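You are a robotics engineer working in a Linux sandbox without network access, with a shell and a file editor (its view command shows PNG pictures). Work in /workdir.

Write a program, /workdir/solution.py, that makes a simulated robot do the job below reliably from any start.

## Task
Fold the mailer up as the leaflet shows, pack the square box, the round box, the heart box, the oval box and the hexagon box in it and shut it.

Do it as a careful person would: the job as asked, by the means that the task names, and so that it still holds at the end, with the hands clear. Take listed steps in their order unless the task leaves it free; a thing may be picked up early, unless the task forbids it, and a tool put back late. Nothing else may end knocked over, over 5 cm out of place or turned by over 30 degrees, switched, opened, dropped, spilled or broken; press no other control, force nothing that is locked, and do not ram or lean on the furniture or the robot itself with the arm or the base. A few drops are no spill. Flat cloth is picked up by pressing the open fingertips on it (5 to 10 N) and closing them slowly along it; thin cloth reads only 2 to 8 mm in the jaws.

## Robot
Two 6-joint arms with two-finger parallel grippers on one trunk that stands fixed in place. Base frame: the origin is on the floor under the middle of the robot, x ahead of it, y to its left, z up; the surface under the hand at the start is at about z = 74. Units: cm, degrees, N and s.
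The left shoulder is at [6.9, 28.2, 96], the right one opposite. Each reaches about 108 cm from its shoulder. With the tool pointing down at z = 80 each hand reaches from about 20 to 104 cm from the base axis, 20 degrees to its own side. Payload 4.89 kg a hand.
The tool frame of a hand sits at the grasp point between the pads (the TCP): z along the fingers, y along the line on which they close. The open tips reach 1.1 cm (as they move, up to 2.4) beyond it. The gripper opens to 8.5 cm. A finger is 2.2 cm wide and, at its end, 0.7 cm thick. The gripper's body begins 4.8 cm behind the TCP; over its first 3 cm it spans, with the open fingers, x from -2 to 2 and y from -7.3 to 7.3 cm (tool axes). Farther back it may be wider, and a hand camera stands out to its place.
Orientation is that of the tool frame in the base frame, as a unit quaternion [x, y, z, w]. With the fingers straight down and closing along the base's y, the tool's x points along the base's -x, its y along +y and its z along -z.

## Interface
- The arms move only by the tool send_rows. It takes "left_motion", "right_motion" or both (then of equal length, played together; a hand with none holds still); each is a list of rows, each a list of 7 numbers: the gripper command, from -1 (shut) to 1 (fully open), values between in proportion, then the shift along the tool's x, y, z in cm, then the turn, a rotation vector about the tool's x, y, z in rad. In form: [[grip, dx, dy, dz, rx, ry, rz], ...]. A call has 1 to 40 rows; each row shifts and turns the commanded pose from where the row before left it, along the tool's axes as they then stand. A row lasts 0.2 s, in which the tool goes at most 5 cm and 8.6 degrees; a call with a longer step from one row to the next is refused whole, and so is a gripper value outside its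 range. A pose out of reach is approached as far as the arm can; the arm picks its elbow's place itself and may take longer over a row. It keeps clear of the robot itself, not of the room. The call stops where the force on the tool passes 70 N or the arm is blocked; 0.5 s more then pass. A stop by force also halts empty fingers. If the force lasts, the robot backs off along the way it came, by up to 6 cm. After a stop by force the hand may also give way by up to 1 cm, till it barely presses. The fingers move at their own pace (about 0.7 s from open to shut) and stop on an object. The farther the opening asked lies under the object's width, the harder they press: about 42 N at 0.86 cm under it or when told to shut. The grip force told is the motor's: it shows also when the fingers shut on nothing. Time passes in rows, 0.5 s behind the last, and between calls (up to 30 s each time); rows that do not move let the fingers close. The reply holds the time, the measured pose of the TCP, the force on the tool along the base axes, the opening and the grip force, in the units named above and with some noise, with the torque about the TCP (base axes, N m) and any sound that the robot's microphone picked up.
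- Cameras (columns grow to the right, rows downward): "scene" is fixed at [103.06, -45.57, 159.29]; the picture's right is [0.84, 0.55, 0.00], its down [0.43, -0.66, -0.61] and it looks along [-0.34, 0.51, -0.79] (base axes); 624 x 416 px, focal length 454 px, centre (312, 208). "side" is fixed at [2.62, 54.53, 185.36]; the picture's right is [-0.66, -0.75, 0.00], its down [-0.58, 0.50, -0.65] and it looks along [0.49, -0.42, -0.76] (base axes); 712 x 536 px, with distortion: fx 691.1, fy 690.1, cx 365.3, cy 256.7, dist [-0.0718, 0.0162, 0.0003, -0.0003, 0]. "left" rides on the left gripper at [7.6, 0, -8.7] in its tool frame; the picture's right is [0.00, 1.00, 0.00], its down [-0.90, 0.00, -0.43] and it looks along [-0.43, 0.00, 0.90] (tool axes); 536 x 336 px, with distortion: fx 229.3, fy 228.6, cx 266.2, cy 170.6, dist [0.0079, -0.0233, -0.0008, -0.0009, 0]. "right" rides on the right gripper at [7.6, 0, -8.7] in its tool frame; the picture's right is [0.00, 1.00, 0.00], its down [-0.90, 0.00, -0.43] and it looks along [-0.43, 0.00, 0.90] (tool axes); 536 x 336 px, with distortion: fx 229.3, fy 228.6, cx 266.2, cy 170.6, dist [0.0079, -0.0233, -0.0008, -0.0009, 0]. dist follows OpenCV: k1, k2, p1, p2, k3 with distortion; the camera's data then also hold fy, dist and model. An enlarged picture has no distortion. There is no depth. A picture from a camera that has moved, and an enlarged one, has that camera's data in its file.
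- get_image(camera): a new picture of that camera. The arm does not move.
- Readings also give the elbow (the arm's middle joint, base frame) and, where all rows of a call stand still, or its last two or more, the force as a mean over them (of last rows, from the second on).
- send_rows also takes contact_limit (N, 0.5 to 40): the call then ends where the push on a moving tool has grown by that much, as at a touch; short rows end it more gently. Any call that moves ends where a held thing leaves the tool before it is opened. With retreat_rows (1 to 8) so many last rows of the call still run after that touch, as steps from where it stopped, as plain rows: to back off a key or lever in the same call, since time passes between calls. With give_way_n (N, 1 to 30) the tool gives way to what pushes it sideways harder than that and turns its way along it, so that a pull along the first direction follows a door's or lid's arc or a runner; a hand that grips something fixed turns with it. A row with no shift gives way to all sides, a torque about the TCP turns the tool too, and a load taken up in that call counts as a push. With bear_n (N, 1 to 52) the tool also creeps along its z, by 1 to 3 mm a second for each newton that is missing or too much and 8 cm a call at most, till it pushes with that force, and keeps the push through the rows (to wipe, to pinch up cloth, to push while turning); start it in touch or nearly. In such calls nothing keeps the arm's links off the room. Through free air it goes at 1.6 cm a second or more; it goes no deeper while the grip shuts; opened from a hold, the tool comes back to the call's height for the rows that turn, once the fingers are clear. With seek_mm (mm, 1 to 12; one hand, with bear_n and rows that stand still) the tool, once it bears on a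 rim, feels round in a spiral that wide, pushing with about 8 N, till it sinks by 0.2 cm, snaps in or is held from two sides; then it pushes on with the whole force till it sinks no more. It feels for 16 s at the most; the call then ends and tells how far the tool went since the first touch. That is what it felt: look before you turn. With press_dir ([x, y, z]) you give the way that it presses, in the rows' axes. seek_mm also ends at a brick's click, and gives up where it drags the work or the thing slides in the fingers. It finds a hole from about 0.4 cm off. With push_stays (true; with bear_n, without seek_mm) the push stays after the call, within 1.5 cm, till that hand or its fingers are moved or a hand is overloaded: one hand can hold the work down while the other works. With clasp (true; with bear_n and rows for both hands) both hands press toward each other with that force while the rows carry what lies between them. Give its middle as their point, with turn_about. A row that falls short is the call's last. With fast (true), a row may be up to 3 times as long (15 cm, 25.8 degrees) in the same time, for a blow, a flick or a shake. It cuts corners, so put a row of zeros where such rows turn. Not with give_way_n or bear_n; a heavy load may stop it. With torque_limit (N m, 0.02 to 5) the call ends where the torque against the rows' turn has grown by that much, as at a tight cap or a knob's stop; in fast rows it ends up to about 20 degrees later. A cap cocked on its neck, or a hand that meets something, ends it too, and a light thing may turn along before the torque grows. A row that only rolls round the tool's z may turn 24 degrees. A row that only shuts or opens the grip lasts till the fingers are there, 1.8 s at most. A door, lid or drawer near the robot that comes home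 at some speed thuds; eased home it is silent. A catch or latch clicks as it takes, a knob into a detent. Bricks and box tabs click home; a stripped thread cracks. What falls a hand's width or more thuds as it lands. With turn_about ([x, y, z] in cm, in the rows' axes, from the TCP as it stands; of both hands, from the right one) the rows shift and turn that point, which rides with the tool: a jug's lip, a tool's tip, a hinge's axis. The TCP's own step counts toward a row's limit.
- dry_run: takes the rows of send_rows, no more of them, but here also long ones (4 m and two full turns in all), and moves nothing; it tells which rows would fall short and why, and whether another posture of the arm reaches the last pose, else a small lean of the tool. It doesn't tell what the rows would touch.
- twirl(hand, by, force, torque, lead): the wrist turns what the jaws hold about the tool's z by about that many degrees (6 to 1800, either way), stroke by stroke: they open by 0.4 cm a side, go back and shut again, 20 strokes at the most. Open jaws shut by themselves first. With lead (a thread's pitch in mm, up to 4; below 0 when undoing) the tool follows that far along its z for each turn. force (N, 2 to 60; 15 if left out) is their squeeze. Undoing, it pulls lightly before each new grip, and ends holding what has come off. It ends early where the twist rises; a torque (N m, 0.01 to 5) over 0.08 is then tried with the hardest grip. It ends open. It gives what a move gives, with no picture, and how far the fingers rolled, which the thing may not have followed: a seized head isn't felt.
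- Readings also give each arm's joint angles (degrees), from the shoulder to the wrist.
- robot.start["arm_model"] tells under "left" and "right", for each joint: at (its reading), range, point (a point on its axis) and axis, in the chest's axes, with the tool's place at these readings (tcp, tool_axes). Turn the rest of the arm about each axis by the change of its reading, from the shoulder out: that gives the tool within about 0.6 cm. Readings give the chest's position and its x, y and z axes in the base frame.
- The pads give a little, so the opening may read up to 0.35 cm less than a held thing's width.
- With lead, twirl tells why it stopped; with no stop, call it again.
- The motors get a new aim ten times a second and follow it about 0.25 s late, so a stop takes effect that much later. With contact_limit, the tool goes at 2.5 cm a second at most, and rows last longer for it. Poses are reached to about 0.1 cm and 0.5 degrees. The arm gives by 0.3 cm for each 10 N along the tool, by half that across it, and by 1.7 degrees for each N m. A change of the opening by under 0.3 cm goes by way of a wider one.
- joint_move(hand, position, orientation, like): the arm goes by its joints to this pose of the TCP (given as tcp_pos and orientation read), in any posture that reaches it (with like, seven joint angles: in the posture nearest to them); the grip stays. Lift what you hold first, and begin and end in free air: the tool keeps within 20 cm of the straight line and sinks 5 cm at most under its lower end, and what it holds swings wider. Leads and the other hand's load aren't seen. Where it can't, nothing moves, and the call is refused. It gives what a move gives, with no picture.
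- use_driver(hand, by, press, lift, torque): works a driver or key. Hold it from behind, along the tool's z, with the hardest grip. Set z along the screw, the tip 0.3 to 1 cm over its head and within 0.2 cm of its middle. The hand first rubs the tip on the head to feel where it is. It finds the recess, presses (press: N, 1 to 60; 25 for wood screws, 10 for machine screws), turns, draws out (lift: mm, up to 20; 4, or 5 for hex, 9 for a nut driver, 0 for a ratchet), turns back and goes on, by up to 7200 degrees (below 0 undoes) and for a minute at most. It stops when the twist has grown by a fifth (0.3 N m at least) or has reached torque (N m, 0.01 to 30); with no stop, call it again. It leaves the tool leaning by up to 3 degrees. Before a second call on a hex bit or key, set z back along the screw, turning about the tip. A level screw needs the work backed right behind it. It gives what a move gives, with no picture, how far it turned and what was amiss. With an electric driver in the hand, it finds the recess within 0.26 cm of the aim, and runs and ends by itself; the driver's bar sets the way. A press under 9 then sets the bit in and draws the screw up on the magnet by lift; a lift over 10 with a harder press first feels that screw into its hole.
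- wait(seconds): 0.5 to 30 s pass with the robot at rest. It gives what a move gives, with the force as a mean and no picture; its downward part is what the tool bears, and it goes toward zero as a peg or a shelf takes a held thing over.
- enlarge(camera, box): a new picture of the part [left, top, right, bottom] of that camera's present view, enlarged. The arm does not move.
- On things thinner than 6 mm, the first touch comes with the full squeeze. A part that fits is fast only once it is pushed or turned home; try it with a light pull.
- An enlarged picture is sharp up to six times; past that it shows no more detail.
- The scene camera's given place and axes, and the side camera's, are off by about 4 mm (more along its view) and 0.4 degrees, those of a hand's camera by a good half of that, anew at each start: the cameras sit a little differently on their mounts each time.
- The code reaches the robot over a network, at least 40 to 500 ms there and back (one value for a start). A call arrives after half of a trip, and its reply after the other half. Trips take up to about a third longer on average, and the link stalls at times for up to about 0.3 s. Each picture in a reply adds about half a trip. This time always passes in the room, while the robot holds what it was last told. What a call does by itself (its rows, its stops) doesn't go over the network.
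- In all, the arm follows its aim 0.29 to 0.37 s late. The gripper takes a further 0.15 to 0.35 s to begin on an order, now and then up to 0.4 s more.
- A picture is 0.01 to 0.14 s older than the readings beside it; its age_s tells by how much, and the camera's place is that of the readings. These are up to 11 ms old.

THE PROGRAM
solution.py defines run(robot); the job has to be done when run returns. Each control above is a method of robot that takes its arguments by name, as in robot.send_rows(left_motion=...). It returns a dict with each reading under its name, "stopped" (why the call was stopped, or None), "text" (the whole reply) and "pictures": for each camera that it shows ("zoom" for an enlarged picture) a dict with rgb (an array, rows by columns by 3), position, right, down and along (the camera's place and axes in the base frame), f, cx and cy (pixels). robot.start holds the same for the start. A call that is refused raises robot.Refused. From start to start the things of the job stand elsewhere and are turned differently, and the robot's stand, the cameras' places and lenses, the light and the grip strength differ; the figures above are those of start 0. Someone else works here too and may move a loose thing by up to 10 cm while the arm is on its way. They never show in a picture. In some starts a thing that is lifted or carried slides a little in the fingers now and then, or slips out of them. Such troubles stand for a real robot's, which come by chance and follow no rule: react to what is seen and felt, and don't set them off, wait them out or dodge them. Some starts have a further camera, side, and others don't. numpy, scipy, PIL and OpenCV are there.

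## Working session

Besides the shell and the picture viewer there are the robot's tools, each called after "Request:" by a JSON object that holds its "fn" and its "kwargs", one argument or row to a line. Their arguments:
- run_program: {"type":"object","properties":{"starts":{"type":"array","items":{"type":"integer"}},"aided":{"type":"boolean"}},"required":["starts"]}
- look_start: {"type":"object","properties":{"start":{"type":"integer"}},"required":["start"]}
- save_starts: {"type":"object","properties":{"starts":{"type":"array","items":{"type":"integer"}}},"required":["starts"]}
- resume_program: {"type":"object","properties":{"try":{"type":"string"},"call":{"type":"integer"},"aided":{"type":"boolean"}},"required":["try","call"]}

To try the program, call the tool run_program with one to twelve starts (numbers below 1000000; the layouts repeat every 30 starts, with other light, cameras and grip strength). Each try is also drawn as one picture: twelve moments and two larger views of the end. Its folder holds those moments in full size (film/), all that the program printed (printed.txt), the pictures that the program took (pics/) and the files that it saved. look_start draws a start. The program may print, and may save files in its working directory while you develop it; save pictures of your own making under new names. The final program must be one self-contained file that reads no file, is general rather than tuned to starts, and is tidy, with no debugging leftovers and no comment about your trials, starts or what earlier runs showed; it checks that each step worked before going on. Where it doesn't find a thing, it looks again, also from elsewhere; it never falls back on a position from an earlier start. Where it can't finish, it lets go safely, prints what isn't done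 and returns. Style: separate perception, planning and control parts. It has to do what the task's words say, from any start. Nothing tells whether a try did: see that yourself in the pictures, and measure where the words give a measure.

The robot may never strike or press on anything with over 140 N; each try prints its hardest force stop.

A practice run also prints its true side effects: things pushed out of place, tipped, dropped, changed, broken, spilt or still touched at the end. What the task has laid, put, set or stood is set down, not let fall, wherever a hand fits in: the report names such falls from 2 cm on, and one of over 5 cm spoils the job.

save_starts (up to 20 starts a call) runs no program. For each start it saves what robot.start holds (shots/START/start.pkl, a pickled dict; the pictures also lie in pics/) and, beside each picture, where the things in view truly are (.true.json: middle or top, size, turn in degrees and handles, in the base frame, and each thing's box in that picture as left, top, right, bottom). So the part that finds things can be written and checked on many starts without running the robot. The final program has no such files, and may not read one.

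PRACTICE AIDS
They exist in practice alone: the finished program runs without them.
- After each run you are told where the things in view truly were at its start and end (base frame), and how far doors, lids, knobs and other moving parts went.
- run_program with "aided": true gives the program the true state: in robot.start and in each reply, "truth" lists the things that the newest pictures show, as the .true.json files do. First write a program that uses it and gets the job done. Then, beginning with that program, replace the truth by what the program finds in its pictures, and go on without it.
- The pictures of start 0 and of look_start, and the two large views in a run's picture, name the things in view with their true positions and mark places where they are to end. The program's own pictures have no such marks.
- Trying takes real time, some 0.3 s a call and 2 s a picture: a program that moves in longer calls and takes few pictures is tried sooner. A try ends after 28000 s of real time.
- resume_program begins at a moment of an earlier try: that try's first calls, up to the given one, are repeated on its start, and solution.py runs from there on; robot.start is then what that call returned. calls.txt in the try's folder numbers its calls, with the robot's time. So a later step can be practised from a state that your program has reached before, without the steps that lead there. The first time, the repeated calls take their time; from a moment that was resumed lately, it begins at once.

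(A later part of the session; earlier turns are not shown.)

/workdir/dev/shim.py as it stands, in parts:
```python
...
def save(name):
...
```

View /workdir/runs/070_start21/film.png

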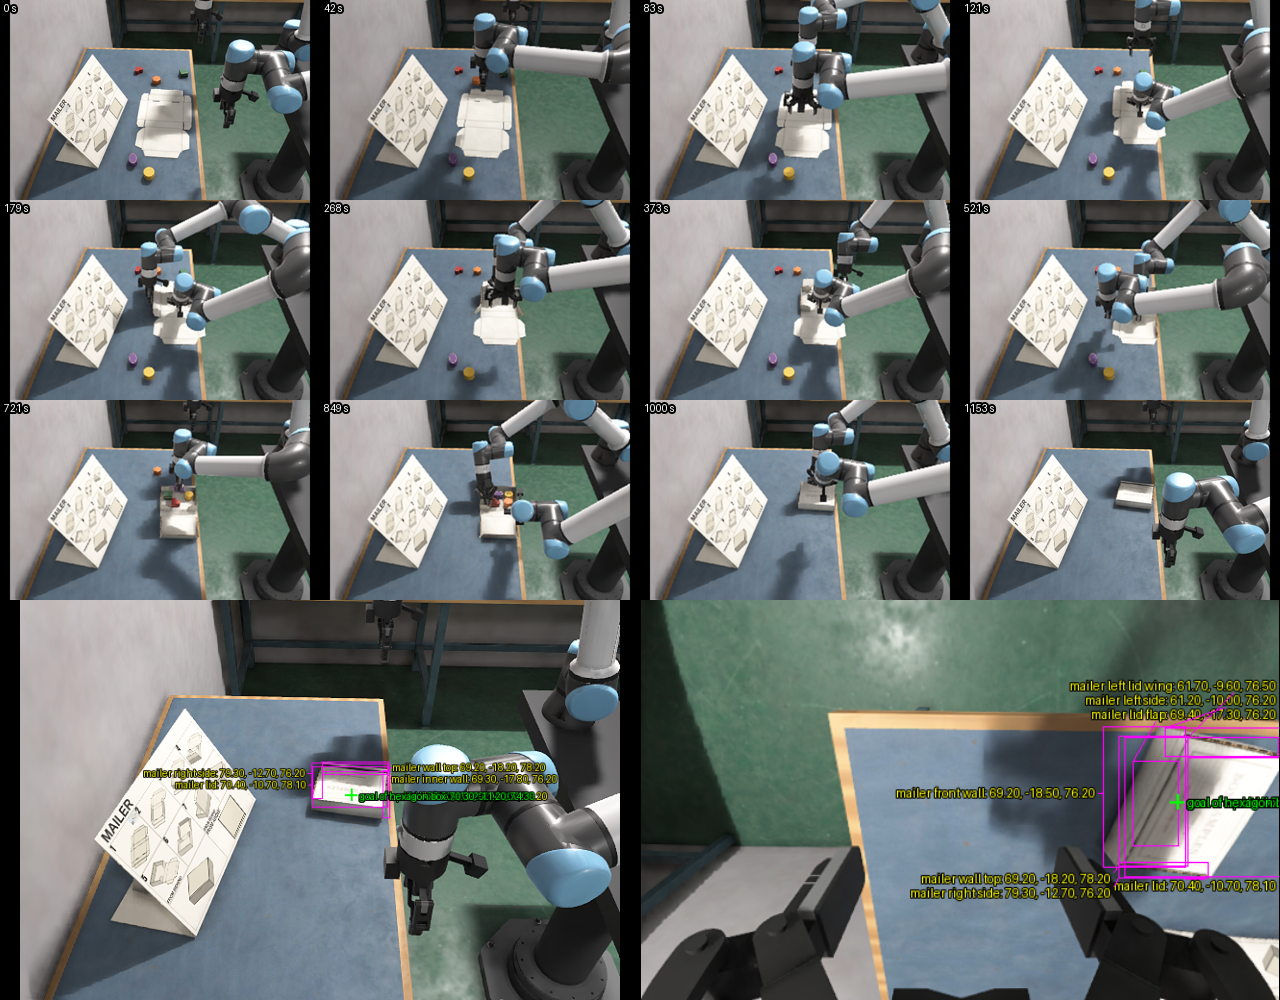

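View /workdir/runs/070_start28/film.png

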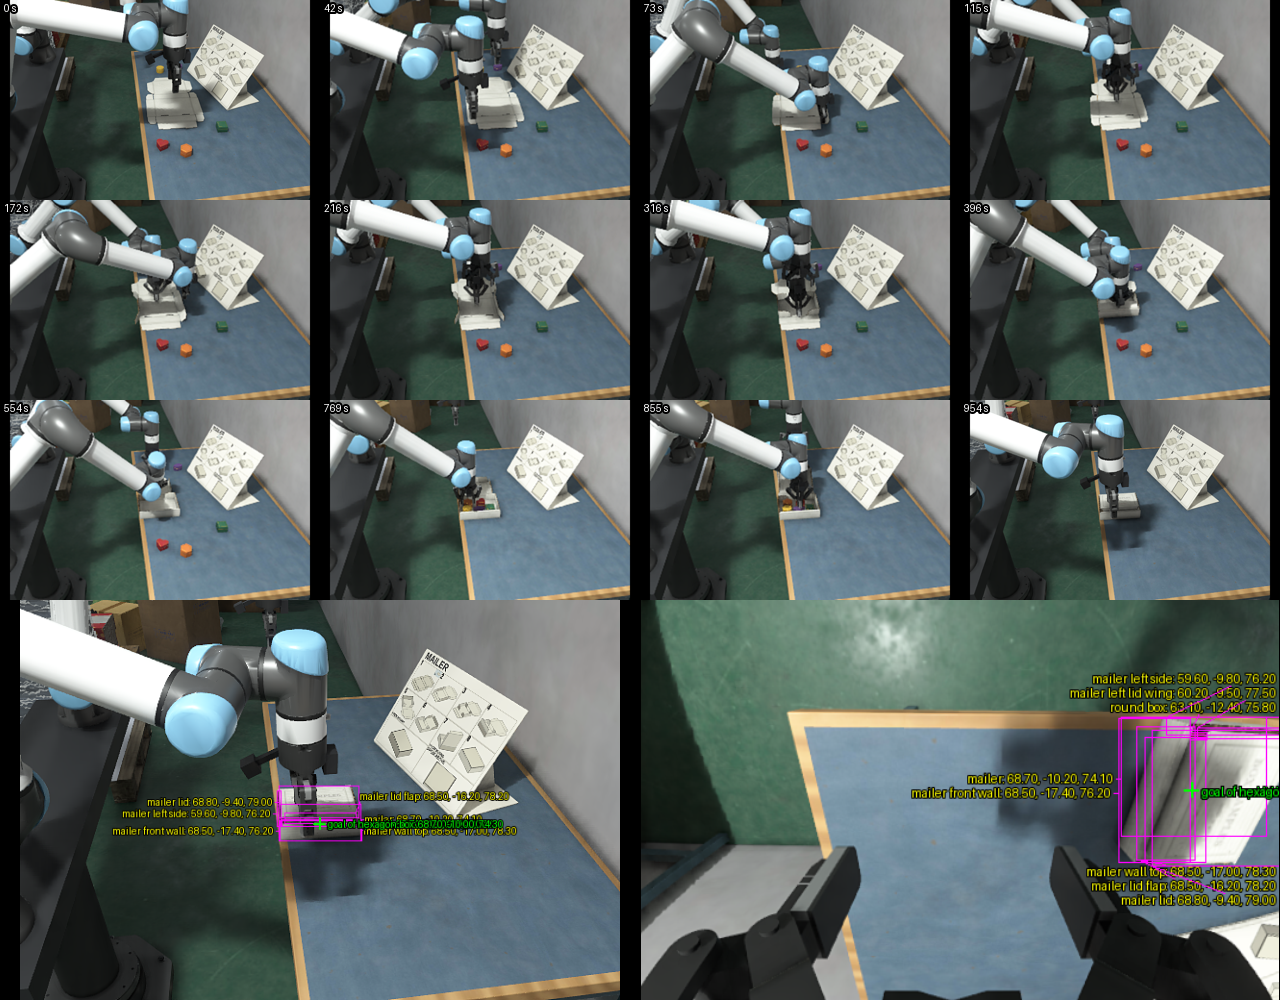

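```bash
cd /workdir && python3 - <<'E'
from PIL import Image, ImageDraw
import glob
def mont(fs,out,cols=3):
    ims=[Image.open(f).convert('RGB') for f in fs]
    w,h=ims[0].size
    M=Image.new('RGB',(w*cols,h*((len(ims)+cols-1)//cols)))
    for i,(f,im) in enumerate(zip(fs,ims)):
        ImageDraw.Draw(im).text((4,4),f[5:],fill=(255,255,0))
        M.paste(im,(w*(i%cols),h*(i//cols)))
    M.save(out)
fs=sorted(glob.glob('runs/070_start21/pics/*.png'))[-12:]
mont(fs,'pics/m.png')
fs=sorted(glob.glob('runs/070_start28/pics/*.png'))[-6:]+sorted(glob.glob('runs/070_start27/pics/*.png'))[-3:]
mont(fs,'pics/m2.png')
E
```

```text
(no output)
```

View /workdir/pics/m.png

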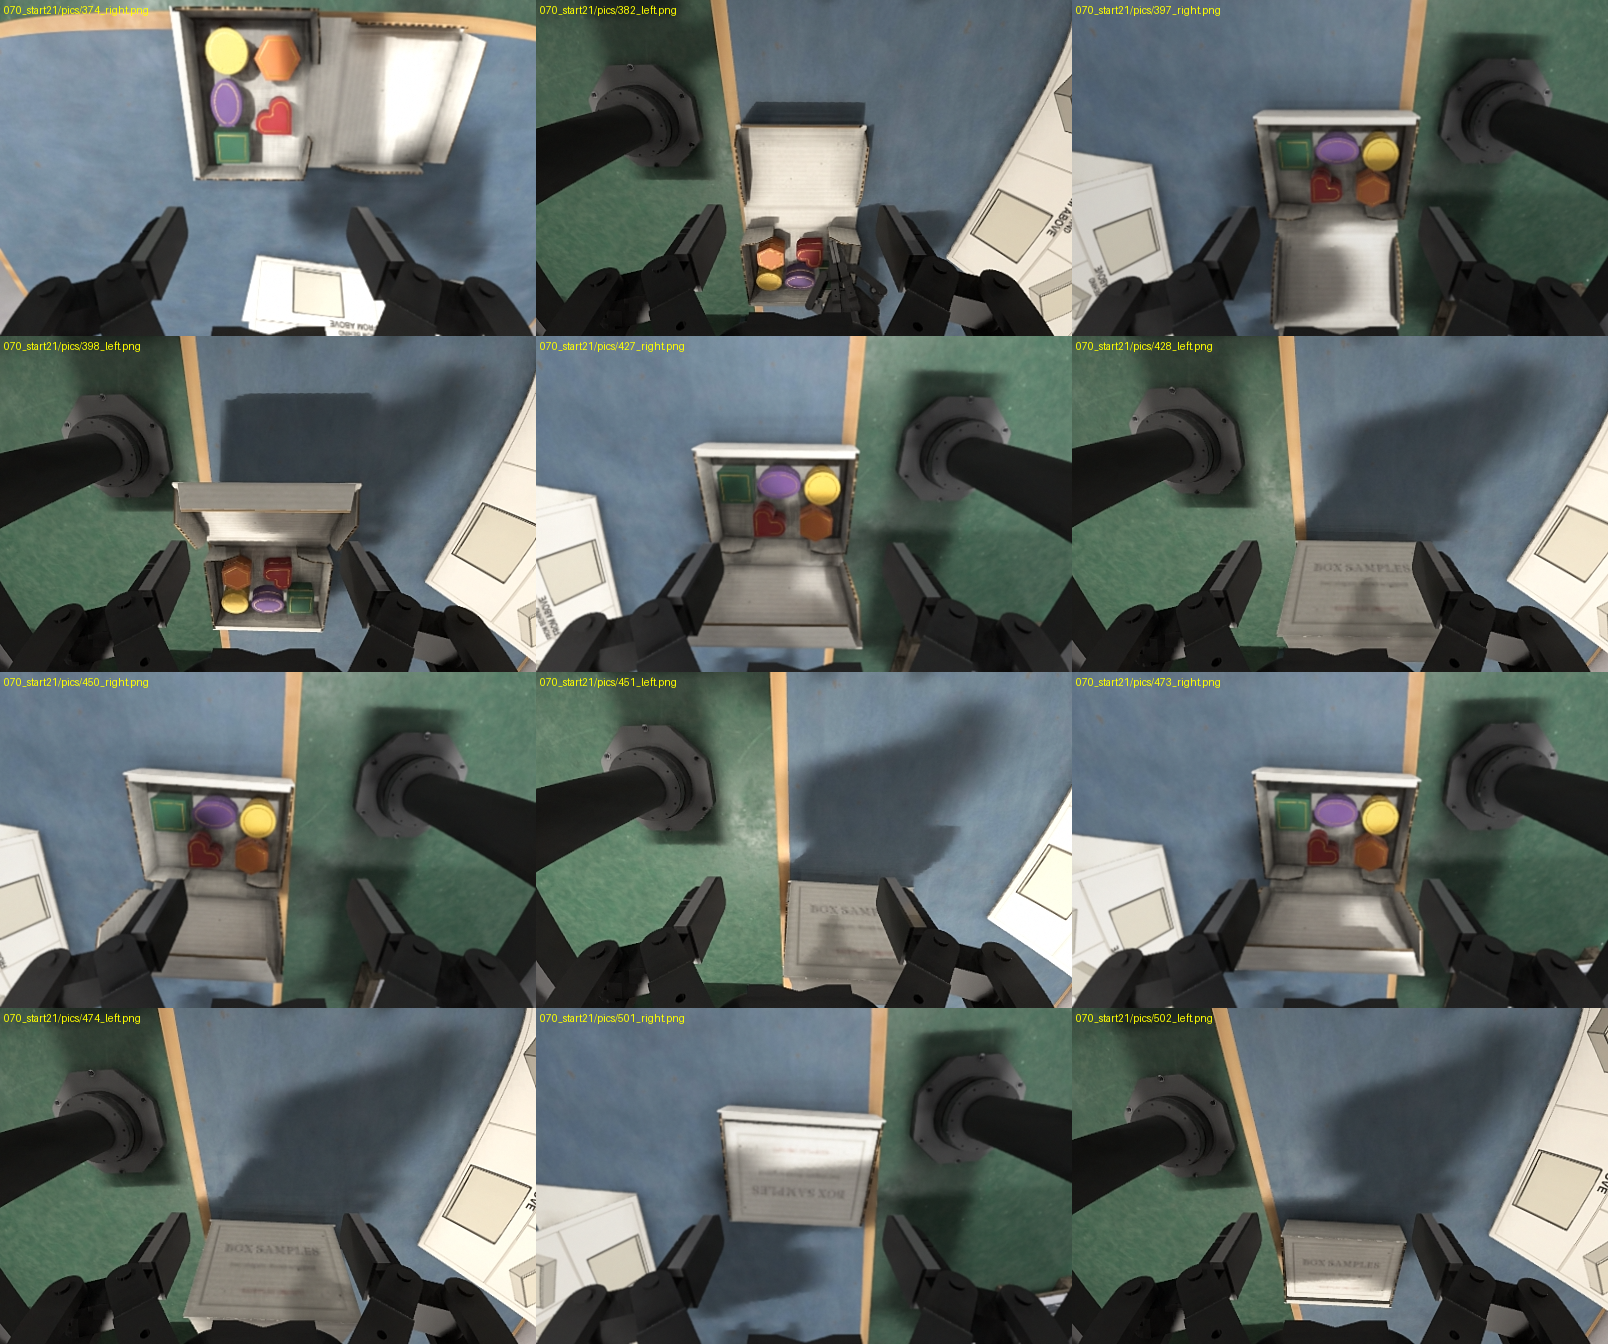

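View /workdir/pics/m2.png

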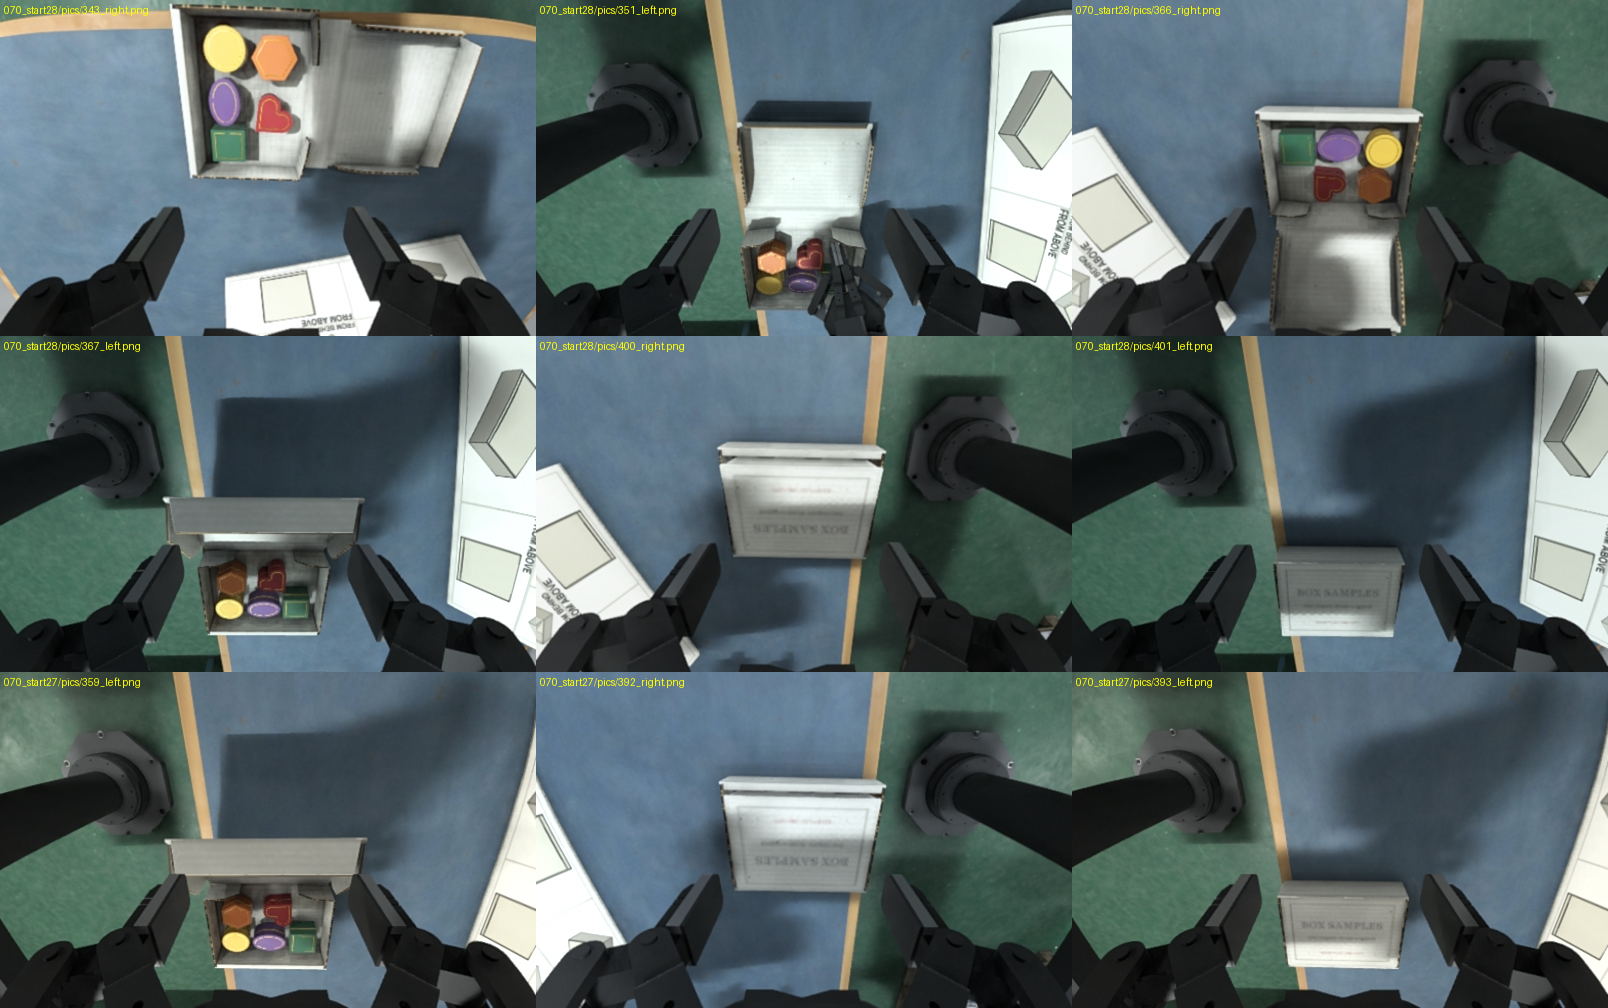

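```bash
cd /workdir && cp -r src src_bak3 && cp solution.py dev/solution_070.py && cat mk.py && cat dev/shim.py && ls dev
```

```text
"""mk.py [final] | [until=N] [from=RUN:STEP] [tries=N] [v=1]"""
import sys,base64,pickle,glob,zlib
o=dict(a.split('=') for a in sys.argv[1:] if '=' in a)
src=''.join(open(f).read() for f in sorted(glob.glob('src/[a-z]_*.py')))
if 'final' not in sys.argv:
    st='';fr=0
    if 'from' in o:
        r,fr=o['from'].split(':'); d=glob.glob(f'runs/{r}*')[0]; b=open(f'{d}/ck_{fr}.pkl','rb').read(); st=base64.b64encode(zlib.compress(b)).decode()
        print('resume',d[5:],'call',pickle.loads(b)['n'])
    src+=open('dev/shim.py').read()+f"\nSTATE={st!r}\nFROM={fr}\nUNTIL={o.get('until',-1)}\nTRIES={o.get('tries',0)}\nVERBOSE={o.get('v',0)}\n"
if 'exp' in o: src+=open(o['exp']).read()
compile(src,'s','exec'); open('solution.py','w').write(src)


# ---------------- dev shim ----------------
import pickle, base64, zlib, time, traceback, builtins, copy
np.set_printoptions(precision=2, suppress=True, linewidth=220)
class DEV: n=0; truth=None; log=None; job=None; rows=[]; looks=[]; stage=''; t=0
def log(*a): builtins.print(*a, file=DEV.log, flush=True)
def say(*a): builtins.print(*a); log(*a)
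def print(*a): say(f'  !! [{DEV.n}]', *a)
def short(n): return ''.join(w[0] for w in n.split()[1:])
def tstate(T):
    j=DEV.job; out=' '.join(sorted(short(t['name'])+'='+str(round(t['now'])) for t in T if 'now' in t))
    for t in T:
        if t['name']=='mailer' and j.frame is not None:
            out+=f" dM={np.array(t['centre'][:2])-j.frame.pose[:2]} {(t['yaw']-j.frame.pose[2]+90)%180-90:.1f}"
    return out
class Spy:
    def __init__(s,r): s.r=r; s.start=r.start; s.Refused=r.Refused
    def __getattr__(s,k):
        def f(**kw):
            DEV.n+=1; r=getattr(s.r,k)(**kw); DEV.t=r.get('t',DEV.t)
            if r.get('truth'): DEV.truth=r['truth']
            if k=='get_image':
                DEV.pic=r['pictures'][kw['camera']]
            if k=='send_rows':
                j=DEV.job; fr=j.frame or Frame(0,0,0)
                msg=[l[:240] for l in r['text'].split('\n') if not l.startswith(('left_','right_','t:','chest','stops so far','left joints allow','right joints allow'))]
                for h in HANDS:
                    if h+'_motion' in kw or (VERBOSE>1 and np.linalg.norm(r[h+'_wrist_force'])>3) or np.linalg.norm(vec(*r[h+'_tcp_pos'])-DEV.last.get(h,0))>.25:
                        p=DEV.last[h]=vec(*r[h+'_tcp_pos']); log(f"[{DEV.n}] {r['t']:.0f} {h[0]}{len(kw.get(h+'_motion',[]))} p={fr.local(p)} e={(p-j.arms.aims[h].place)@fr.axes} F={vec(*r[h+'_wrist_force'])@fr.axes} o={r[h+'_opening']}/{r[h+'_gripper_force']:.0f}",*msg)
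                if msg and not all(('held thing' in m or 'click' in m or 'contact_limit' in m or 'touch' in m or 'as was asked' in m) for m in msg): builtins.print(f'  [{DEV.n}]',*msg)
                if DEV.watch: watch()
                DEV.rows.append((DEV.n,DEV.stage,DEV.buf)); DEV.buf=[]
            return r
        return f
DEV.buf=[]; DEV.last={}; DEV.watch=None
def watch():
    r=DEV.job.arms.robot.r; T={}
    for cam in ('scene','side','left','right'):
        if cam not in DEV.cams: continue
        T.update({t['name']:t for t in r.get_image(camera=cam).get('truth') or []}); DEV.n+=1
        got={short(k):t for k,t in T.items() if 'now' in t}
        if all(w in got for w in DEV.watch): break
    m=T.get('mailer'); fr=DEV.job.frame
    log('        W',' '.join(f"{w}={got[w]['now']:.0f}" for w in DEV.watch if w in got),*([fr.local(m['centre']),round((m['yaw']-fr.pose[2]+90)%180-90,1)] if m else []))
def zoom(p,half=8,cam='scene'):
    c=DEV.cams[cam]; q=(DEV.job.frame.world(p)-c['position'])@np.array([c['right'],c['down'],c['along']]).T; u,v,h=q[0]/q[2]*c['f']+c['cx'],q[1]/q[2]*c['f']+c['cy'],half/q[2]*c['f']
    DEV.job.arms.robot.enlarge(camera=cam,box=[int(u-h),int(v-h*.7),int(u+h),int(v+h*.7)])
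_row=Arms._row
def row(s,h,p): DEV.buf.append((h,tuple(p))); return _row(s,h,p)
Arms._row=row
_look=Hand.look
def look(s):
    v=_look(s); j=DEV.job; p=dict(DEV.pic); p['rgb']=cv2.imencode('.png',np.asarray(p['rgb']))[1].tobytes(); v.n=DEV.n
    DEV.looks.append(dict(n=DEV.n,stage=DEV.stage,hand=s.name,pic=p,open=s.pose.opening>8.2,truth=DEV.truth,mount=s.camera.mount.copy(),gain=s.camera.gain,
        frame=None if j.frame is None else (j.frame.pose.copy(),j.frame.mirrored),angles=dict(j.angles)))
    v.truth=DEV.truth or []
    return v
Hand.look=look
_fm=fit_mailer
def fit_mailer(views,frame,angles,free=(),**kw):
    f,a,q=_fm(views,frame,angles,free,**kw); j=DEV.job; old=j.frame; j.frame=f
    T=list({t['name']:t for v in views for t in v.truth}.values())
    log(f'   FIT {[v.n for v in views]} q={q:.2f} {f.pose} d={f.pose-frame.pose}',{k:round(float(a[k])) for k in free},'|',tstate(T)); j.frame=old
    return f,a,q
_mm=mismatch
def mismatch(*a):
    r=_mm(*a); log(f'   MISMATCH {r:.3f}'); return r
_fb=find_box
def find_box(view,name,*a):
    r=_fb(view,name,*a); t={t['name']:t for t in view.truth}.get(name)
    if r[1] is not None and r[0]>.4: log(f'   BOX {view.n} {name} {r[0]:.2f} {r[1]}',*([r[1][:2]-t['centre'][:2],round((r[1][2]-t['yaw'])%BOXES[name].period),t['tilt']] if t else []))
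    return r
_fy=find_body
def find_body(views,name,*a):
    r=_fy(views,name,*a); t={t['name']:t for v in views for t in v.truth}.get(name)
    if r[1] is not None: log(f'   BODY {[v.n for v in views]} {name} {r[0]:.2f} {DEV.job.frame.local(r[1].middle)} top={r[1].axes[:,2]}',*([r[1].middle-t['centre'],t['tilt']] if t else []))
    return r
def save(name):
    j=DEV.job; r,rd=j.arms.robot,j.arms.reading; j.arms.robot=j.arms.reading=None
    def plain(o):
        if isinstance(o,(Pose,Grasp)): return ('#'+type(o).__name__,[plain(x) for x in o])
        if isinstance(o,Frame): return ('#Frame',[*o.pose,o.mirrored])
        return o
    st=dict(n=DEV.n,aims={h:plain(a) for h,a in j.arms.aims.items()},cams={h:(x.camera.gain,x.camera.mount) for h,x in j.hands.items()},
        job={k:plain(v) for k,v in j.__dict__.items() if k not in('arms','hands','table')},
        table=None if j.table is None else dict(top=j.table.top,edge=j.table.edge,leaflet=j.table.leaflet_distance==0))
    j.arms.robot,j.arms.reading=r,rd
    pickle.dump(st,open(f'ck_{name}.pkl','wb'))
def load(j,st):
    def full(o):
        if isinstance(o,tuple) and o and isinstance(o[0],str) and o[0][0]=='#': return globals()[o[0][1:]](*[full(x) for x in o[1]])
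        return o
    DEV.n=st['n']; j.arms.aims={h:full(a) for h,a in st['aims'].items()}
    j.__dict__.update({k:full(v) for k,v in st['job'].items()})
    t=TableMap.__new__(TableMap); t.xy=np.stack(np.indices(t.SIZE),-1)*t.CELL+t.CORNER; t.top=st['table']['top']; t.edge=st['table']['edge']; t.leaflet_distance=t.distance(st['table']['leaflet']); j.table=t
    for h,x in j.hands.items(): x.camera.gain,x.camera.mount=st['cams'][h]; x.table=t
def run(robot):
    DEV.log=open('log.txt','w'); spy=Spy(robot); job=DEV.job=Job(spy); steps=list(job.steps()); i0=0; t0=time.process_time()
    DEV.cams=robot.start.get('pictures') or {}
    if 'scene' not in DEV.cams and 'EXP' in globals(): DEV.cams=dict.fromkeys(HANDS)|robot.get_image(camera='scene')['pictures']; DEV.n+=1
    if STATE: load(job,pickle.loads(zlib.decompress(base64.b64decode(STATE)))); i0=FROM
    try:
        for i,step in list(enumerate(steps))[i0:]:
            title=step.title
            save(i); DEV.stage=title; log(f'==== {i} {title} (call {DEV.n})')
            job.persist(step,**({'tries':TRIES} if TRIES else {}))
            if VERBOSE or i==len(steps)-1: say(f'{i} {title}: call {DEV.n} t={DEV.t:.0f}',tstate(DEV.truth or []))
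            if i==UNTIL: save(i+1); break
        else: job.withdraw()
    except Exception as e:
        say('FAILED in',DEV.stage,'call',DEV.n,repr(e) if isinstance(e,Failure) else traceback.format_exc()[-900:])
    finally:
        pickle.dump(dict(rows=DEV.rows,looks=DEV.looks),open('dev.pkl','wb')); say('cpu',round(time.process_time()-t0),'t',DEV.t)
b_new.py
b_old.py
bodies.pkl
bodies2.pkl
camu.py
ck.py
col.pkl
e1.py
e2.py
e3.py
e4.py
e5.py
e6.py
e7.py
e8.py
e9.py
kin.py
lib0.py
lib1.py
packed.py
shim.py
solution_070.py
x1.py
x2.py
x3.py
x4.py
x5.py
x6.py
x7.py
```

```bash
cd /workdir && for d in runs/05[0-9]_* runs/06[0-8]_*; do f=$d/log.txt; [ -f $f ] || continue; a=$(grep "FIT.*'flap'" $f | tail -1 | sed -E "s/.*(\{[^}]*\}).*\| (.*) dM.*/\1 \2/" | sed -E "s/'near wing'/nw/;s/'far wing'/fw/" | awk '{o=""; for(i=1;i<=NF;i++) if (i<=6 || $i ~ /^(lf|llw|rlw)=/) o=o" "$i; print o}'); b=$(grep "FIT.*'lid'" $f | tail -1 | sed -E "s/.*(\{[^}]*\}).*\| (.*) dM.*/\1 \2/" | awk '{o=""; for(i=1;i<=NF;i++) if (i<=5 || $i ~ /^(l|bw|lf)=/) o=o" "$i; print o}'); [ -n "$a" ] && echo "${d:5} $a || $b"; done | cut -c1-150 | tail -90
```

```text
050_start13  {nw: 120, fw: 107, 'flap': 78} lf=81 llw=101 rlw=101 || 
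052_start0  {nw: 99, fw: 96, 'flap': 77} lf=78 rlw=97 || 
052_start13  {nw: 102, fw: 92, 'flap': 72} lf=79 llw=101 || 
052_start3  {nw: 98, fw: 101, 'flap': 75} lf=81 llw=100 rlw=99 ||  {'back wall': 85, 'lid': 87} l=87 lf=90
052_start5  {nw: 98, fw: 92, 'flap': 76} lf=76 llw=97 || 
053_start1  {nw: 101, fw: 90, 'flap': 75} lf=75 rlw=99 ||  {'back wall': 85, 'lid': 90} bw=87 l=95 lf=84
053_start13  {nw: 102, fw: 93, 'flap': 73} lf=81 llw=102 rlw=102 ||  FIT [382, 383] q=0.85 [73.2 bw=87 l=92 lf=87
053_start2  {nw: 98, fw: 99, 'flap': 76} lf=76 llw=97 rlw=98 ||  {'back wall': 112, 'lid': 11} bw=42 l=0 lf=76
053_start5  {nw: 97, fw: 87, 'flap': 74} lf=74 llw=96 ||  {'back wall': 86, 'lid': 91} bw=87 l=93 lf=86
054_start10  {nw: 98, fw: 89, 'flap': 75} lf=75 rlw=97 ||  {'back wall': 85, 'lid': 93} l=93 lf=86
054_start11  {nw: 99, fw: 100, 'flap': 77} lf=77 rlw=99 ||  {'back wall': 86, 'lid': 92} l=92 lf=87
054_start2  {nw: 113, fw: 101, 'flap': 70} lf=78 llw=100 rlw=101 ||  {'back wall': 86, 'lid': 92} l=92 lf=87
054_start4  {nw: 98, fw: 102, 'flap': 70} lf=77 llw=98 rlw=102 ||  {'back wall': 86, 'lid': 92} l=92 lf=87
054_start6  {nw: 87, fw: 98, 'flap': 73} lf=81 llw=100 rlw=99 ||  {'back wall': 86, 'lid': 92} l=92 lf=87
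054_start7  {nw: 97, fw: 100, 'flap': 77} lf=77 llw=98 rlw=99 ||  {'back wall': 86, 'lid': 92} l=93 lf=86
054_start8  {nw: 99, fw: 90, 'flap': 70} lf=78 llw=98 ||  {'back wall': 86, 'lid': 91} l=92 lf=87
054_start9  {nw: 102, fw: 91, 'flap': 70} lf=78 rlw=101 ||  {'back wall': 86, 'lid': 92} l=92 lf=87
055_start12  {nw: 97, fw: 86, 'flap': 77} lf=78 llw=96 rlw=94 || 
055_start14  {nw: 99, fw: 84, 'flap': 79} lf=79 rlw=92 || 
055_start15  {nw: 98, fw: 95, 'flap': 71} lf=78 || 
055_start16  {nw: 98, fw: 93, 'flap': 78} lf=78 llw=96 rlw=93 || 
056_start12  {nw: 96, fw: 86, 'flap': 76} lf=77 rlw=94 ||  {'back wall': 88, 'lid': 102} l=93 lf=87
056_start15  {nw: 97, fw: 95, 'flap': 71} lf=78 llw=97 rlw=94 ||  {'back wall': 85, 'lid': 93} l=92 lf=87
056_start16  {nw: 96, fw: 94, 'flap': 79} lf=78 llw=95 rlw=94 ||  {'back wall': 86, 'lid': 89} l=92 lf=87
057_start14  {nw: 98, fw: 86, 'flap': 76} lf=76 llw=96 rlw=94 || 
057_start17  {nw: 100, fw: 87, 'flap': 79} lf=80 rlw=97 || 
057_start18  {nw: 98, fw: 99, 'flap': 73} lf=79 llw=97 rlw=98 || 
057_start19  {nw: 101, fw: 93, 'flap': 73} lf=80 llw=99 rlw=95 || 
058_start14  {nw: 97, fw: 86, 'flap': 74} lf=74 llw=95 rlw=94 || 
058_start17  {nw: 98, fw: 88, 'flap': 77} lf=76 llw=98 || 
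058_start18  {nw: 100, fw: 96, 'flap': 72} lf=78 llw=99 rlw=96 || 
058_start19  {nw: 102, fw: 88, 'flap': 72} lf=79 llw=102 rlw=97 || 
059_start14  {nw: 100, fw: 84, 'flap': 79} lf=79 llw=98 rlw=93 || 
059_start17  {nw: 98, fw: 87, 'flap': 78} lf=78 rlw=96 || 
059_start18  {nw: 101, fw: 85, 'flap': 79} lf=78 llw=99 rlw=94 || 
059_start19  {nw: 101, fw: 83, 'flap': 74} lf=80 llw=99 rlw=93 || 
060_start30  FIT [216, 217] q=0.90 [69.37 -8.45 ||  FIT [341, 342] q=0.93 [69.48
060_start31  FIT [243, 244] q=0.93 [74.44 -8.35 ||  FIT [395, 396] q=0.82 [74.87
060_start32  FIT [297, 298] q=0.91 [69.76 -9.5 ||  FIT [421, 422] q=0.93 [
060_start33  FIT [229, 230] q=0.94 [74.51 -7.85 ||  FIT [354, 355] q=0.94 [74.59
060_start34  FIT [215, 216] q=0.95 [69.58 -8.82 ||  FIT [340, 341] q=0.99 [69.78
060_start35  FIT [215, 216] q=0.92 [69.22 -8.42 ||  FIT [339, 340] q=0.94 [69.6
060_start36  FIT [247, 248] q=0.89 [69.18 -8.84 ||  FIT [371, 372] q=0.93 [69.32
060_start37  FIT [252, 253] q=0.94 [69. -8.98 ||  FIT [376, 377] q=0.99 [69.21
060_start38  FIT [246, 247] q=0.85 [68.49 -8.52 ||  FIT [371, 372] q=0.98 [68.78
060_start39  FIT [202, 203] q=0.94 [68.73 -8.79 ||  FIT [328, 329] q=0.98 [68.77
061_start11  {nw: 101, fw: 92, 'flap': 72} lf=78 || 
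061_start13  {nw: 99, fw: 84, 'flap': 69} lf=77 llw=93 || 
061_start16  {nw: 100, fw: 96, 'flap': 73} lf=80 llw=99 rlw=97 || 
062_start11  {nw: 101, fw: 93, 'flap': 78} lf=79 rlw=95 || 
062_start13  {nw: 99, fw: 88, 'flap': 71} lf=79 llw=96 rlw=98 || 
062_start16  {nw: 89, fw: 96, 'flap': 71} lf=79 llw=100 rlw=97 || 
063_start40  FIT [244, 245] q=0.91 [74.76 -9.9 ||  FIT [370, 371] q=0.92 [
063_start41  FIT [240, 241] q=0.86 [73.17 -8.67 ||  FIT [397, 398] q=0.95 [73.4
063_start42  FIT [248, 249] q=0.83 [68.33 -8.78 ||  FIT [373, 374] q=0.94 [68.33
063_start44  FIT [230, 231] q=0.84 [68.72 -9.13 ||  FIT [355, 356] q=0.84 [68.74
063_start45  FIT [239, 240] q=0.90 [73.84 -9.13 ||  FIT [362, 363] q=0.97 [73.87
063_start46  FIT [232, 233] q=0.85 [68.19 -8.54 ||  FIT [356, 357] q=0.90 [68.59
063_start47  FIT [239, 240] q=0.77 [68.59 -8.67 ||  FIT [363, 364] q=0.89 [68.83
063_start48  FIT [231, 232] q=0.96 [73.83 -8.32 ||  FIT [356, 357] q=0.98 [73.96
063_start49  FIT [233, 234] q=0.96 [69.27 -8.91 ||  FIT [357, 358] q=0.98 [69.66
064_start43  {nw: 101, fw: 94, 'flap': 76} lf=77 llw=94 rlw=100 ||  {'back wall': 84, 'lid': 95} l=93 lf=86
064_start48  {nw: 100, fw: 87, 'flap': 77} lf=77 llw=100 rlw=96 ||  {'back wall': 86, 'lid': 92} l=94 lf=85
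066_start48  {nw: 101, fw: 86, 'flap': 72} lf=79 llw=100 rlw=95 ||  {'back wall': 86, 'lid': 89} l=92 lf=87
067_start103  FIT [209, 210] q=0.96 [73.65 9.07 ||  FIT [353, 354] q=0.87 [73.89
067_start60  FIT [251, 252] q=0.90 [68.85 -8.72 ||  FIT [383, 384] q=0.98 [68.98
067_start65  FIT [222, 223] q=0.91 [68.74 -8.86 ||  FIT [376, 377] q=0.92 [68.77
067_start73  FIT [209, 210] q=0.93 [73.49 9.08 ||  FIT [349, 350] q=0.84 [73.48
067_start76  FIT [236, 237] q=0.93 [68.27 -8.57 ||  FIT [386, 387] q=0.86 [68.46
067_start78  FIT [222, 223] q=0.96 [73.84 -8.85 ||  FIT [352, 353] q=0.96 [73.88
068_start61  FIT [210, 211] q=0.90 [73.44 -8.89 ||  FIT [340, 341] q=0.96 [73.74
068_start62  FIT [293, 294] q=0.90 [67.96 -9.24 ||  FIT [422, 423] q=0.99 [68.45
068_start63  FIT [247, 248] q=0.88 [73.7 -8.87 ||  FIT [377, 378] q=0.98 [73.86
068_start64  FIT [225, 226] q=0.92 [69.39 -9.03 ||  FIT [354, 355] q=0.95 [69.67
068_start66  FIT [261, 262] q=0.94 [68.56 -8.83 ||  FIT [392, 393] q=0.98 [68.72
068_start67  FIT [265, 266] q=0.87 [68.82 -8.92 ||  FIT [395, 396] q=0.73 [68.71
068_start68  FIT [240, 241] q=0.96 [69.23 -9.65 ||  FIT [370, 371] q=0.99 [69.16
068_start69  FIT [206, 207] q=0.96 [68.81 -8.67 ||  FIT [336, 337] q=0.98 [69.11
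068_start70  FIT [251, 252] q=0.92 [75.07 -8.7 ||  FIT [404, 405] q=0.97 [75.35
068_start71  FIT [241, 242] q=0.91 [73.7 -8.87 ||  FIT [400, 401] q=0.98 [73.83
```

```bash
cd /workdir && python3 mk.py && cat dev/x7.py | head -30
```

```text
EXP=1
_lk=Job.raise_back_wall
def lk(s): DEV.watch=['wt','iw']; _lk(s)
Job.raise_back_wall=lk
```

Request:
{"fn": "run_program", "kwargs": {
  "starts": [21,28,27],
  "aided": true
}}

```text
start 21: the program ran to its end; ended at 945 s after 358 calls; force stops 0; side effects: none; picture: runs/071_start21/film.png
truly, at the start (base frame, cm): mailer middle [75.5, -1.4, 74.1], turned -3.0 degrees; square box middle [65.3, -30.4, 75.5], turned 103.0 degrees; mailer inside top [75.5, -1.3, 74.3], turned -3.0 degrees; round box middle [81.4, 35.3, 75.5], turned -136.0 degrees; heart box middle [91.6, -33.0, 75.3], turned 35.0 degrees; oval box middle [88.4, 29.0, 75.4], turned -81.0 degrees; hexagon box middle [80.6, -23.4, 75.5], turned -75.0 degrees; mailer left lid wing middle [66.1, 17.2, 74.1], turned to 0.0 degrees (shut 90.0, open 0.0); mailer left front ear middle [63.8, -10.3, 74.1], turned to -0.0 degrees (shut 90.0, open 0.0); mailer left back ear middle [64.7, 8.2, 74.1], turned to 0.0 degrees (shut 90.0, open 0.0); mailer inner wall middle [74.8, -15.4, 74.1], turned to 0.0 degrees (shut 90.0, open 0.0); mailer lid flap middle [76.7, 24.7, 74.1], turned to 0.0 degrees (shut 90.0, open 0.0); mailer wall top middle [74.9, -13.0, 74.1], turned to -0.0 degrees (shut 90.0, open 0.0); mailer lid middle [76.3, 16.5, 74.1], turned to 0.0 degrees (shut 90.0, open 0.0); mailer front wall middle [75.0, -10.7, 74.1], turned to -0.0 degrees (shut 90.0, open 0.0); mailer left side middle [64.2, -0.9, 74.1], turned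 to 0.0 degrees (shut 90.0, open 0.0)
truly, at the end (base frame, cm): mailer middle [68.8, -9.1, 74.1], turned 0.0 degrees; mailer inside top [68.8, -8.9, 74.3], turned 0.0 degrees; round box middle [63.4, -11.4, 75.8], turned -138.0 degrees; heart box middle [71.0, -5.6, 75.6], turned 136.0 degrees; oval box middle [68.9, -11.8, 75.7], turned 0.0 degrees; hexagon box middle [63.9, -6.3, 75.8], turned 30.0 degrees; mailer wall top middle [68.7, -16.0, 78.2], turned to 92.6 degrees (shut 90.0, open 0.0); mailer front wall middle [68.7, -16.3, 76.2], turned to 89.3 degrees (shut 90.0, open 0.0); mailer inner wall middle [68.7, -15.6, 76.2], turned to 86.4 degrees (shut 90.0, open 0.0); mailer lid flap middle [68.7, -15.1, 76.6], turned to 86.3 degrees (shut 90.0, open 0.0); mailer right front ear middle [75.3, -16.0, 76.1], turned to 89.5 degrees (shut 90.0, open 0.0); mailer lid middle [68.8, -8.4, 78.3], turned to 93.0 degrees (shut 90.0, open 0.0); mailer left side middle [59.6, -9.1, 76.2], turned to 89.5 degrees (shut 90.0, open 0.0); mailer left lid wing middle [60.1, -8.6, 76.7], turned to 92.4 degrees (shut 90.0, open 0.0); mailer right lid wing middle [77.3, -8.7, 76.7], turned to 95.9 degrees (shut 90.0, open 0.0); mailer right side middle [77.9, -9.2, 76.2], turned to 91.0 degrees (shut 90.0, open 0.0)
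truly, parts that move: mailer left lid wing turns from 90 (shut) to 0 (open) degrees: 0 at the start, -0.2 to 165 on the way, 92.4 at the end; mailer left front ear turns from 90 (shut) to 0 (open) degrees: -0 at the start, -46.4 to 141.4 on the way, 89.5 at the end; mailer left back ear turns from 90 (shut) to 0 (open) degrees: 0 at the start, -46.4 to 139.6 on the way, 84.8 at the end; mailer inner wall turns from 90 (shut) to 0 (open) degrees: 0 at the start, -0.2 to 111 on the way, 86.4 at the end; mailer lid flap turns from 90 (shut) to 0 (open) degrees: 0 at the start, 0 to 135.4 on the way, 86.3 at the end; mailer wall top turns from 90 (shut) to 0 (open) degrees: -0 at the start, -0 to 95.4 on the way, 92.6 at the end; mailer lid turns from 90 (shut) to 0 (open) degrees: 0 at the start, -20.8 to 93 on the way, 93 at the end; mailer front wall turns from 90 (shut) to 0 (open) degrees: -0 at the start, -0.1 to 90.6 on the way, 89.3 at the end
11 shut the lid: call 357 t=937 fw=89 iw=86 l=93 lf=86 lfe=90 llw=92 rfe=90 rlw=96 wt=93 dM=[0.07 0.04] 0.4
cpu 49 t 944.6

start 28: the program ran to its end; ended at 1035 s after 378 calls; force stops 0; side effects: none; picture: runs/071_start28/film.png
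truly, at the start (base frame, cm): mailer middle [76.3, -9.1, 74.1], turned -3.0 degrees; square box middle [94.3, -28.0, 75.5], turned 176.0 degrees; mailer inside top [76.3, -9.0, 74.3], turned -3.0 degrees; round box middle [74.5, 26.4, 75.5], turned -62.0 degrees; heart box middle [66.6, -35.6, 75.3], turned -25.0 degrees; oval box middle [85.4, 27.7, 75.4], turned -170.0 degrees; hexagon box middle [75.6, -40.0, 75.5], turned -43.0 degrees; mailer left lid wing middle [67.0, 9.6, 74.1], turned to 0.0 degrees (shut 90.0, open 0.0); mailer inner wall middle [75.5, -23.1, 74.1], turned to 0.0 degrees (shut 90.0, open 0.0); mailer wall top middle [75.6, -20.7, 74.1], turned to -0.0 degrees (shut 90.0, open 0.0); mailer front wall middle [75.8, -18.3, 74.1], turned to -0.0 degrees (shut 90.0, open 0.0); mailer left back ear middle [65.6, 0.6, 74.1], turned to 0.0 degrees (shut 90.0, open 0.0); mailer left front ear middle [64.6, -17.9, 74.1], turned to -0.0 degrees (shut 90.0, open 0.0); mailer lid flap middle [77.7, 17.0, 74.1], turned to 0.0 degrees (shut 90.0, open 0.0); mailer lid middle [77.2, 8.8, 74.1], turned to 0.0 degrees (shut 90.0, open 0.0); mailer right front ear middle [86.9, -19.1, 74.1], turned to -0.0 degrees (shut 90.0, open 0.0)
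truly, at the end (base frame, cm): mailer middle [68.7, -9.4, 74.1], turned -2.0 degrees; mailer inside top [68.8, -9.3, 74.3], turned -2.0 degrees; round box middle [63.1, -11.6, 75.8], turned -62.0 degrees; heart box middle [70.9, -6.7, 75.6], turned 41.0 degrees; oval box middle [68.7, -12.2, 75.7], turned 175.0 degrees; hexagon box middle [64.0, -6.4, 75.8], turned 27.0 degrees; mailer wall top middle [68.5, -16.3, 78.2], turned to 91.8 degrees (shut 90.0, open 0.0); mailer left front ear middle [61.9, -16.0, 76.2], turned to 89.5 degrees (shut 90.0, open 0.0); mailer front wall middle [68.5, -16.6, 76.2], turned to 89.3 degrees (shut 90.0, open 0.0); mailer inner wall middle [68.5, -15.9, 76.2], turned to 87.2 degrees (shut 90.0, open 0.0); mailer lid flap middle [68.5, -15.5, 76.7], turned to 86.4 degrees (shut 90.0, open 0.0); mailer right front ear middle [75.1, -16.5, 76.2], turned to 89.5 degrees (shut 90.0, open 0.0); mailer lid middle [68.8, -8.7, 78.3], turned to 92.9 degrees (shut 90.0, open 0.0); mailer left side middle [59.6, -9.1, 76.2], turned to 89.4 degrees (shut 90.0, open 0.0); mailer left lid wing middle [60.2, -8.7, 76.7], turned to 94.4 degrees (shut 90.0, open 0.0); mailer right lid wing middle [77.3, -9.3, 76.7], turned to 96.4 degrees (shut 90.0, open 0.0)
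truly, parts that move: mailer left lid wing turns from 90 (shut) to 0 (open) degrees: 0 at the start, -0.2 to 164.7 on the way, 94.4 at the end; mailer inner wall turns from 90 (shut) to 0 (open) degrees: 0 at the start, -0.2 to 116.1 on the way, 87.2 at the end; mailer wall top turns from 90 (shut) to 0 (open) degrees: -0 at the start, -0 to 95.6 on the way, 91.8 at the end; mailer front wall turns from 90 (shut) to 0 (open) degrees: -0 at the start, -0 to 90.7 on the way, 89.3 at the end; mailer left back ear turns from 90 (shut) to 0 (open) degrees: 0 at the start, -47.4 to 141.2 on the way, 84 at the end; mailer left front ear turns from 90 (shut) to 0 (open) degrees: -0 at the start, -47.4 to 140.8 on the way, 89.5 at the end; mailer lid flap turns from 90 (shut) to 0 (open) degrees: 0 at the start, -0.1 to 137.5 on the way, 86.4 at the end; mailer lid turns from 90 (shut) to 0 (open) degrees: 0 at the start, -16.7 to 92.9 on the way, 92.9 at the end
  !! [256] pack the heart box: the heart box is not in the jaws
11 shut the lid: call 377 t=1026 fw=89 iw=87 l=93 lf=86 lfe=90 llw=94 rfe=90 rlw=96 wt=92 dM=[-0.05  0.07] 0.1
cpu 54 t 1034.4

start 27: the program ran to its end; ended at 1001 s after 363 calls; force stops 0; side effects: none; picture: runs/071_start27/film.png
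truly, at the start (base frame, cm): mailer middle [81.1, -6.4, 74.1], turned 0.0 degrees; square box middle [73.6, -33.3, 75.5], turned 23.0 degrees; mailer inside top [81.1, -6.2, 74.3], turned 0.0 degrees; round box middle [92.9, 29.2, 75.5], turned -178.0 degrees; heart box middle [85.3, -40.7, 75.3], turned 73.0 degrees; oval box middle [67.3, 27.4, 75.4], turned -159.0 degrees; hexagon box middle [91.7, -29.5, 75.5], turned -127.0 degrees; mailer left front ear middle [70.0, -15.8, 74.1], turned to -0.0 degrees (shut 90.0, open 0.0); mailer left side middle [69.9, -6.4, 74.1], turned to 0.0 degrees (shut 90.0, open 0.0); mailer left lid wing middle [70.8, 11.8, 74.1], turned to 0.0 degrees (shut 90.0, open 0.0); mailer inner wall middle [81.2, -20.3, 74.1], turned to 0.0 degrees (shut 90.0, open 0.0); mailer wall top middle [81.2, -18.0, 74.1], turned to -0.0 degrees (shut 90.0, open 0.0); mailer front wall middle [81.2, -15.6, 74.1], turned to -0.0 degrees (shut 90.0, open 0.0); mailer left back ear middle [69.9, 2.7, 74.1], turned to 0.0 degrees (shut 90.0, open 0.0); mailer lid flap middle [81.0, 19.8, 74.1], turned to 0.0 degrees (shut 90.0, open 0.0); mailer lid middle [81.1, 11.5, 74.1], turned to 0.0 degrees (shut 90.0, open 0.0)
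truly, at the end (base frame, cm): mailer middle [68.7, -9.8, 74.1], turned -1.0 degrees; square box middle [74.1, -12.5, 75.8], turned -1.0 degrees; mailer inside top [68.7, -9.6, 74.3], turned -1.0 degrees; round box middle [62.9, -11.9, 75.8], turned -177.0 degrees; heart box middle [70.6, -6.5, 75.6], turned 134.0 degrees; hexagon box middle [63.8, -6.8, 75.8], turned -31.0 degrees; mailer wall top middle [68.5, -16.6, 78.2], turned to 93.6 degrees (shut 90.0, open 0.0); mailer left front ear middle [61.9, -16.5, 76.2], turned to 89.5 degrees (shut 90.0, open 0.0); mailer front wall middle [68.5, -16.9, 76.2], turned to 89.3 degrees (shut 90.0, open 0.0); mailer lid flap middle [68.5, -15.8, 76.7], turned to 86.5 degrees (shut 90.0, open 0.0); mailer inner wall middle [68.5, -16.2, 76.2], turned to 85.4 degrees (shut 90.0, open 0.0); mailer right front ear middle [75.1, -16.7, 76.2], turned to 89.5 degrees (shut 90.0, open 0.0); mailer lid middle [68.7, -9.0, 78.3], turned to 92.7 degrees (shut 90.0, open 0.0); mailer left lid wing middle [60.1, -9.1, 76.8], turned to 93.9 degrees (shut 90.0, open 0.0); mailer left side middle [59.5, -9.6, 76.2], turned to 89.6 degrees (shut 90.0, open 0.0); mailer right lid wing middle [77.1, -9.5, 76.8], turned to 98.7 degrees (shut 90.0, open 0.0)
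truly, parts that move: mailer left front ear turns from 90 (shut) to 0 (open) degrees: -0 at the start, -50.3 to 144.6 on the way, 89.5 at the end; mailer left side turns from 90 (shut) to 0 (open) degrees: 0 at the start, -0.4 to 151.9 on the way, 89.6 at the end; mailer left lid wing turns from 90 (shut) to 0 (open) degrees: 0 at the start, -0.1 to 167.8 on the way, 93.9 at the end; mailer inner wall turns from 90 (shut) to 0 (open) degrees: 0 at the start, -0.2 to 108.9 on the way, 85.4 at the end; mailer wall top turns from 90 (shut) to 0 (open) degrees: -0 at the start, -0 to 97.6 on the way, 93.6 at the end; mailer front wall turns from 90 (shut) to 0 (open) degrees: -0 at the start, -0.1 to 90.6 on the way, 89.3 at the end; mailer left back ear turns from 90 (shut) to 0 (open) degrees: 0 at the start, -50.2 to 143 on the way, 85.1 at the end; mailer lid flap turns from 90 (shut) to 0 (open) degrees: 0 at the start, 0 to 138.4 on the way, 86.5 at the end
  !! [232] pack the round box: stopped in row 11 (left hand): the held thing left the tool; the commanded pose is now the measured one
11 shut the lid: call 362 t=993 fw=89 iw=85 l=93 lf=86 lfe=90 llw=94 rfe=90 rlw=99 wt=94 dM=[ 0.01 -0.04] 0.2
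cpu 50 t 1001.2
```

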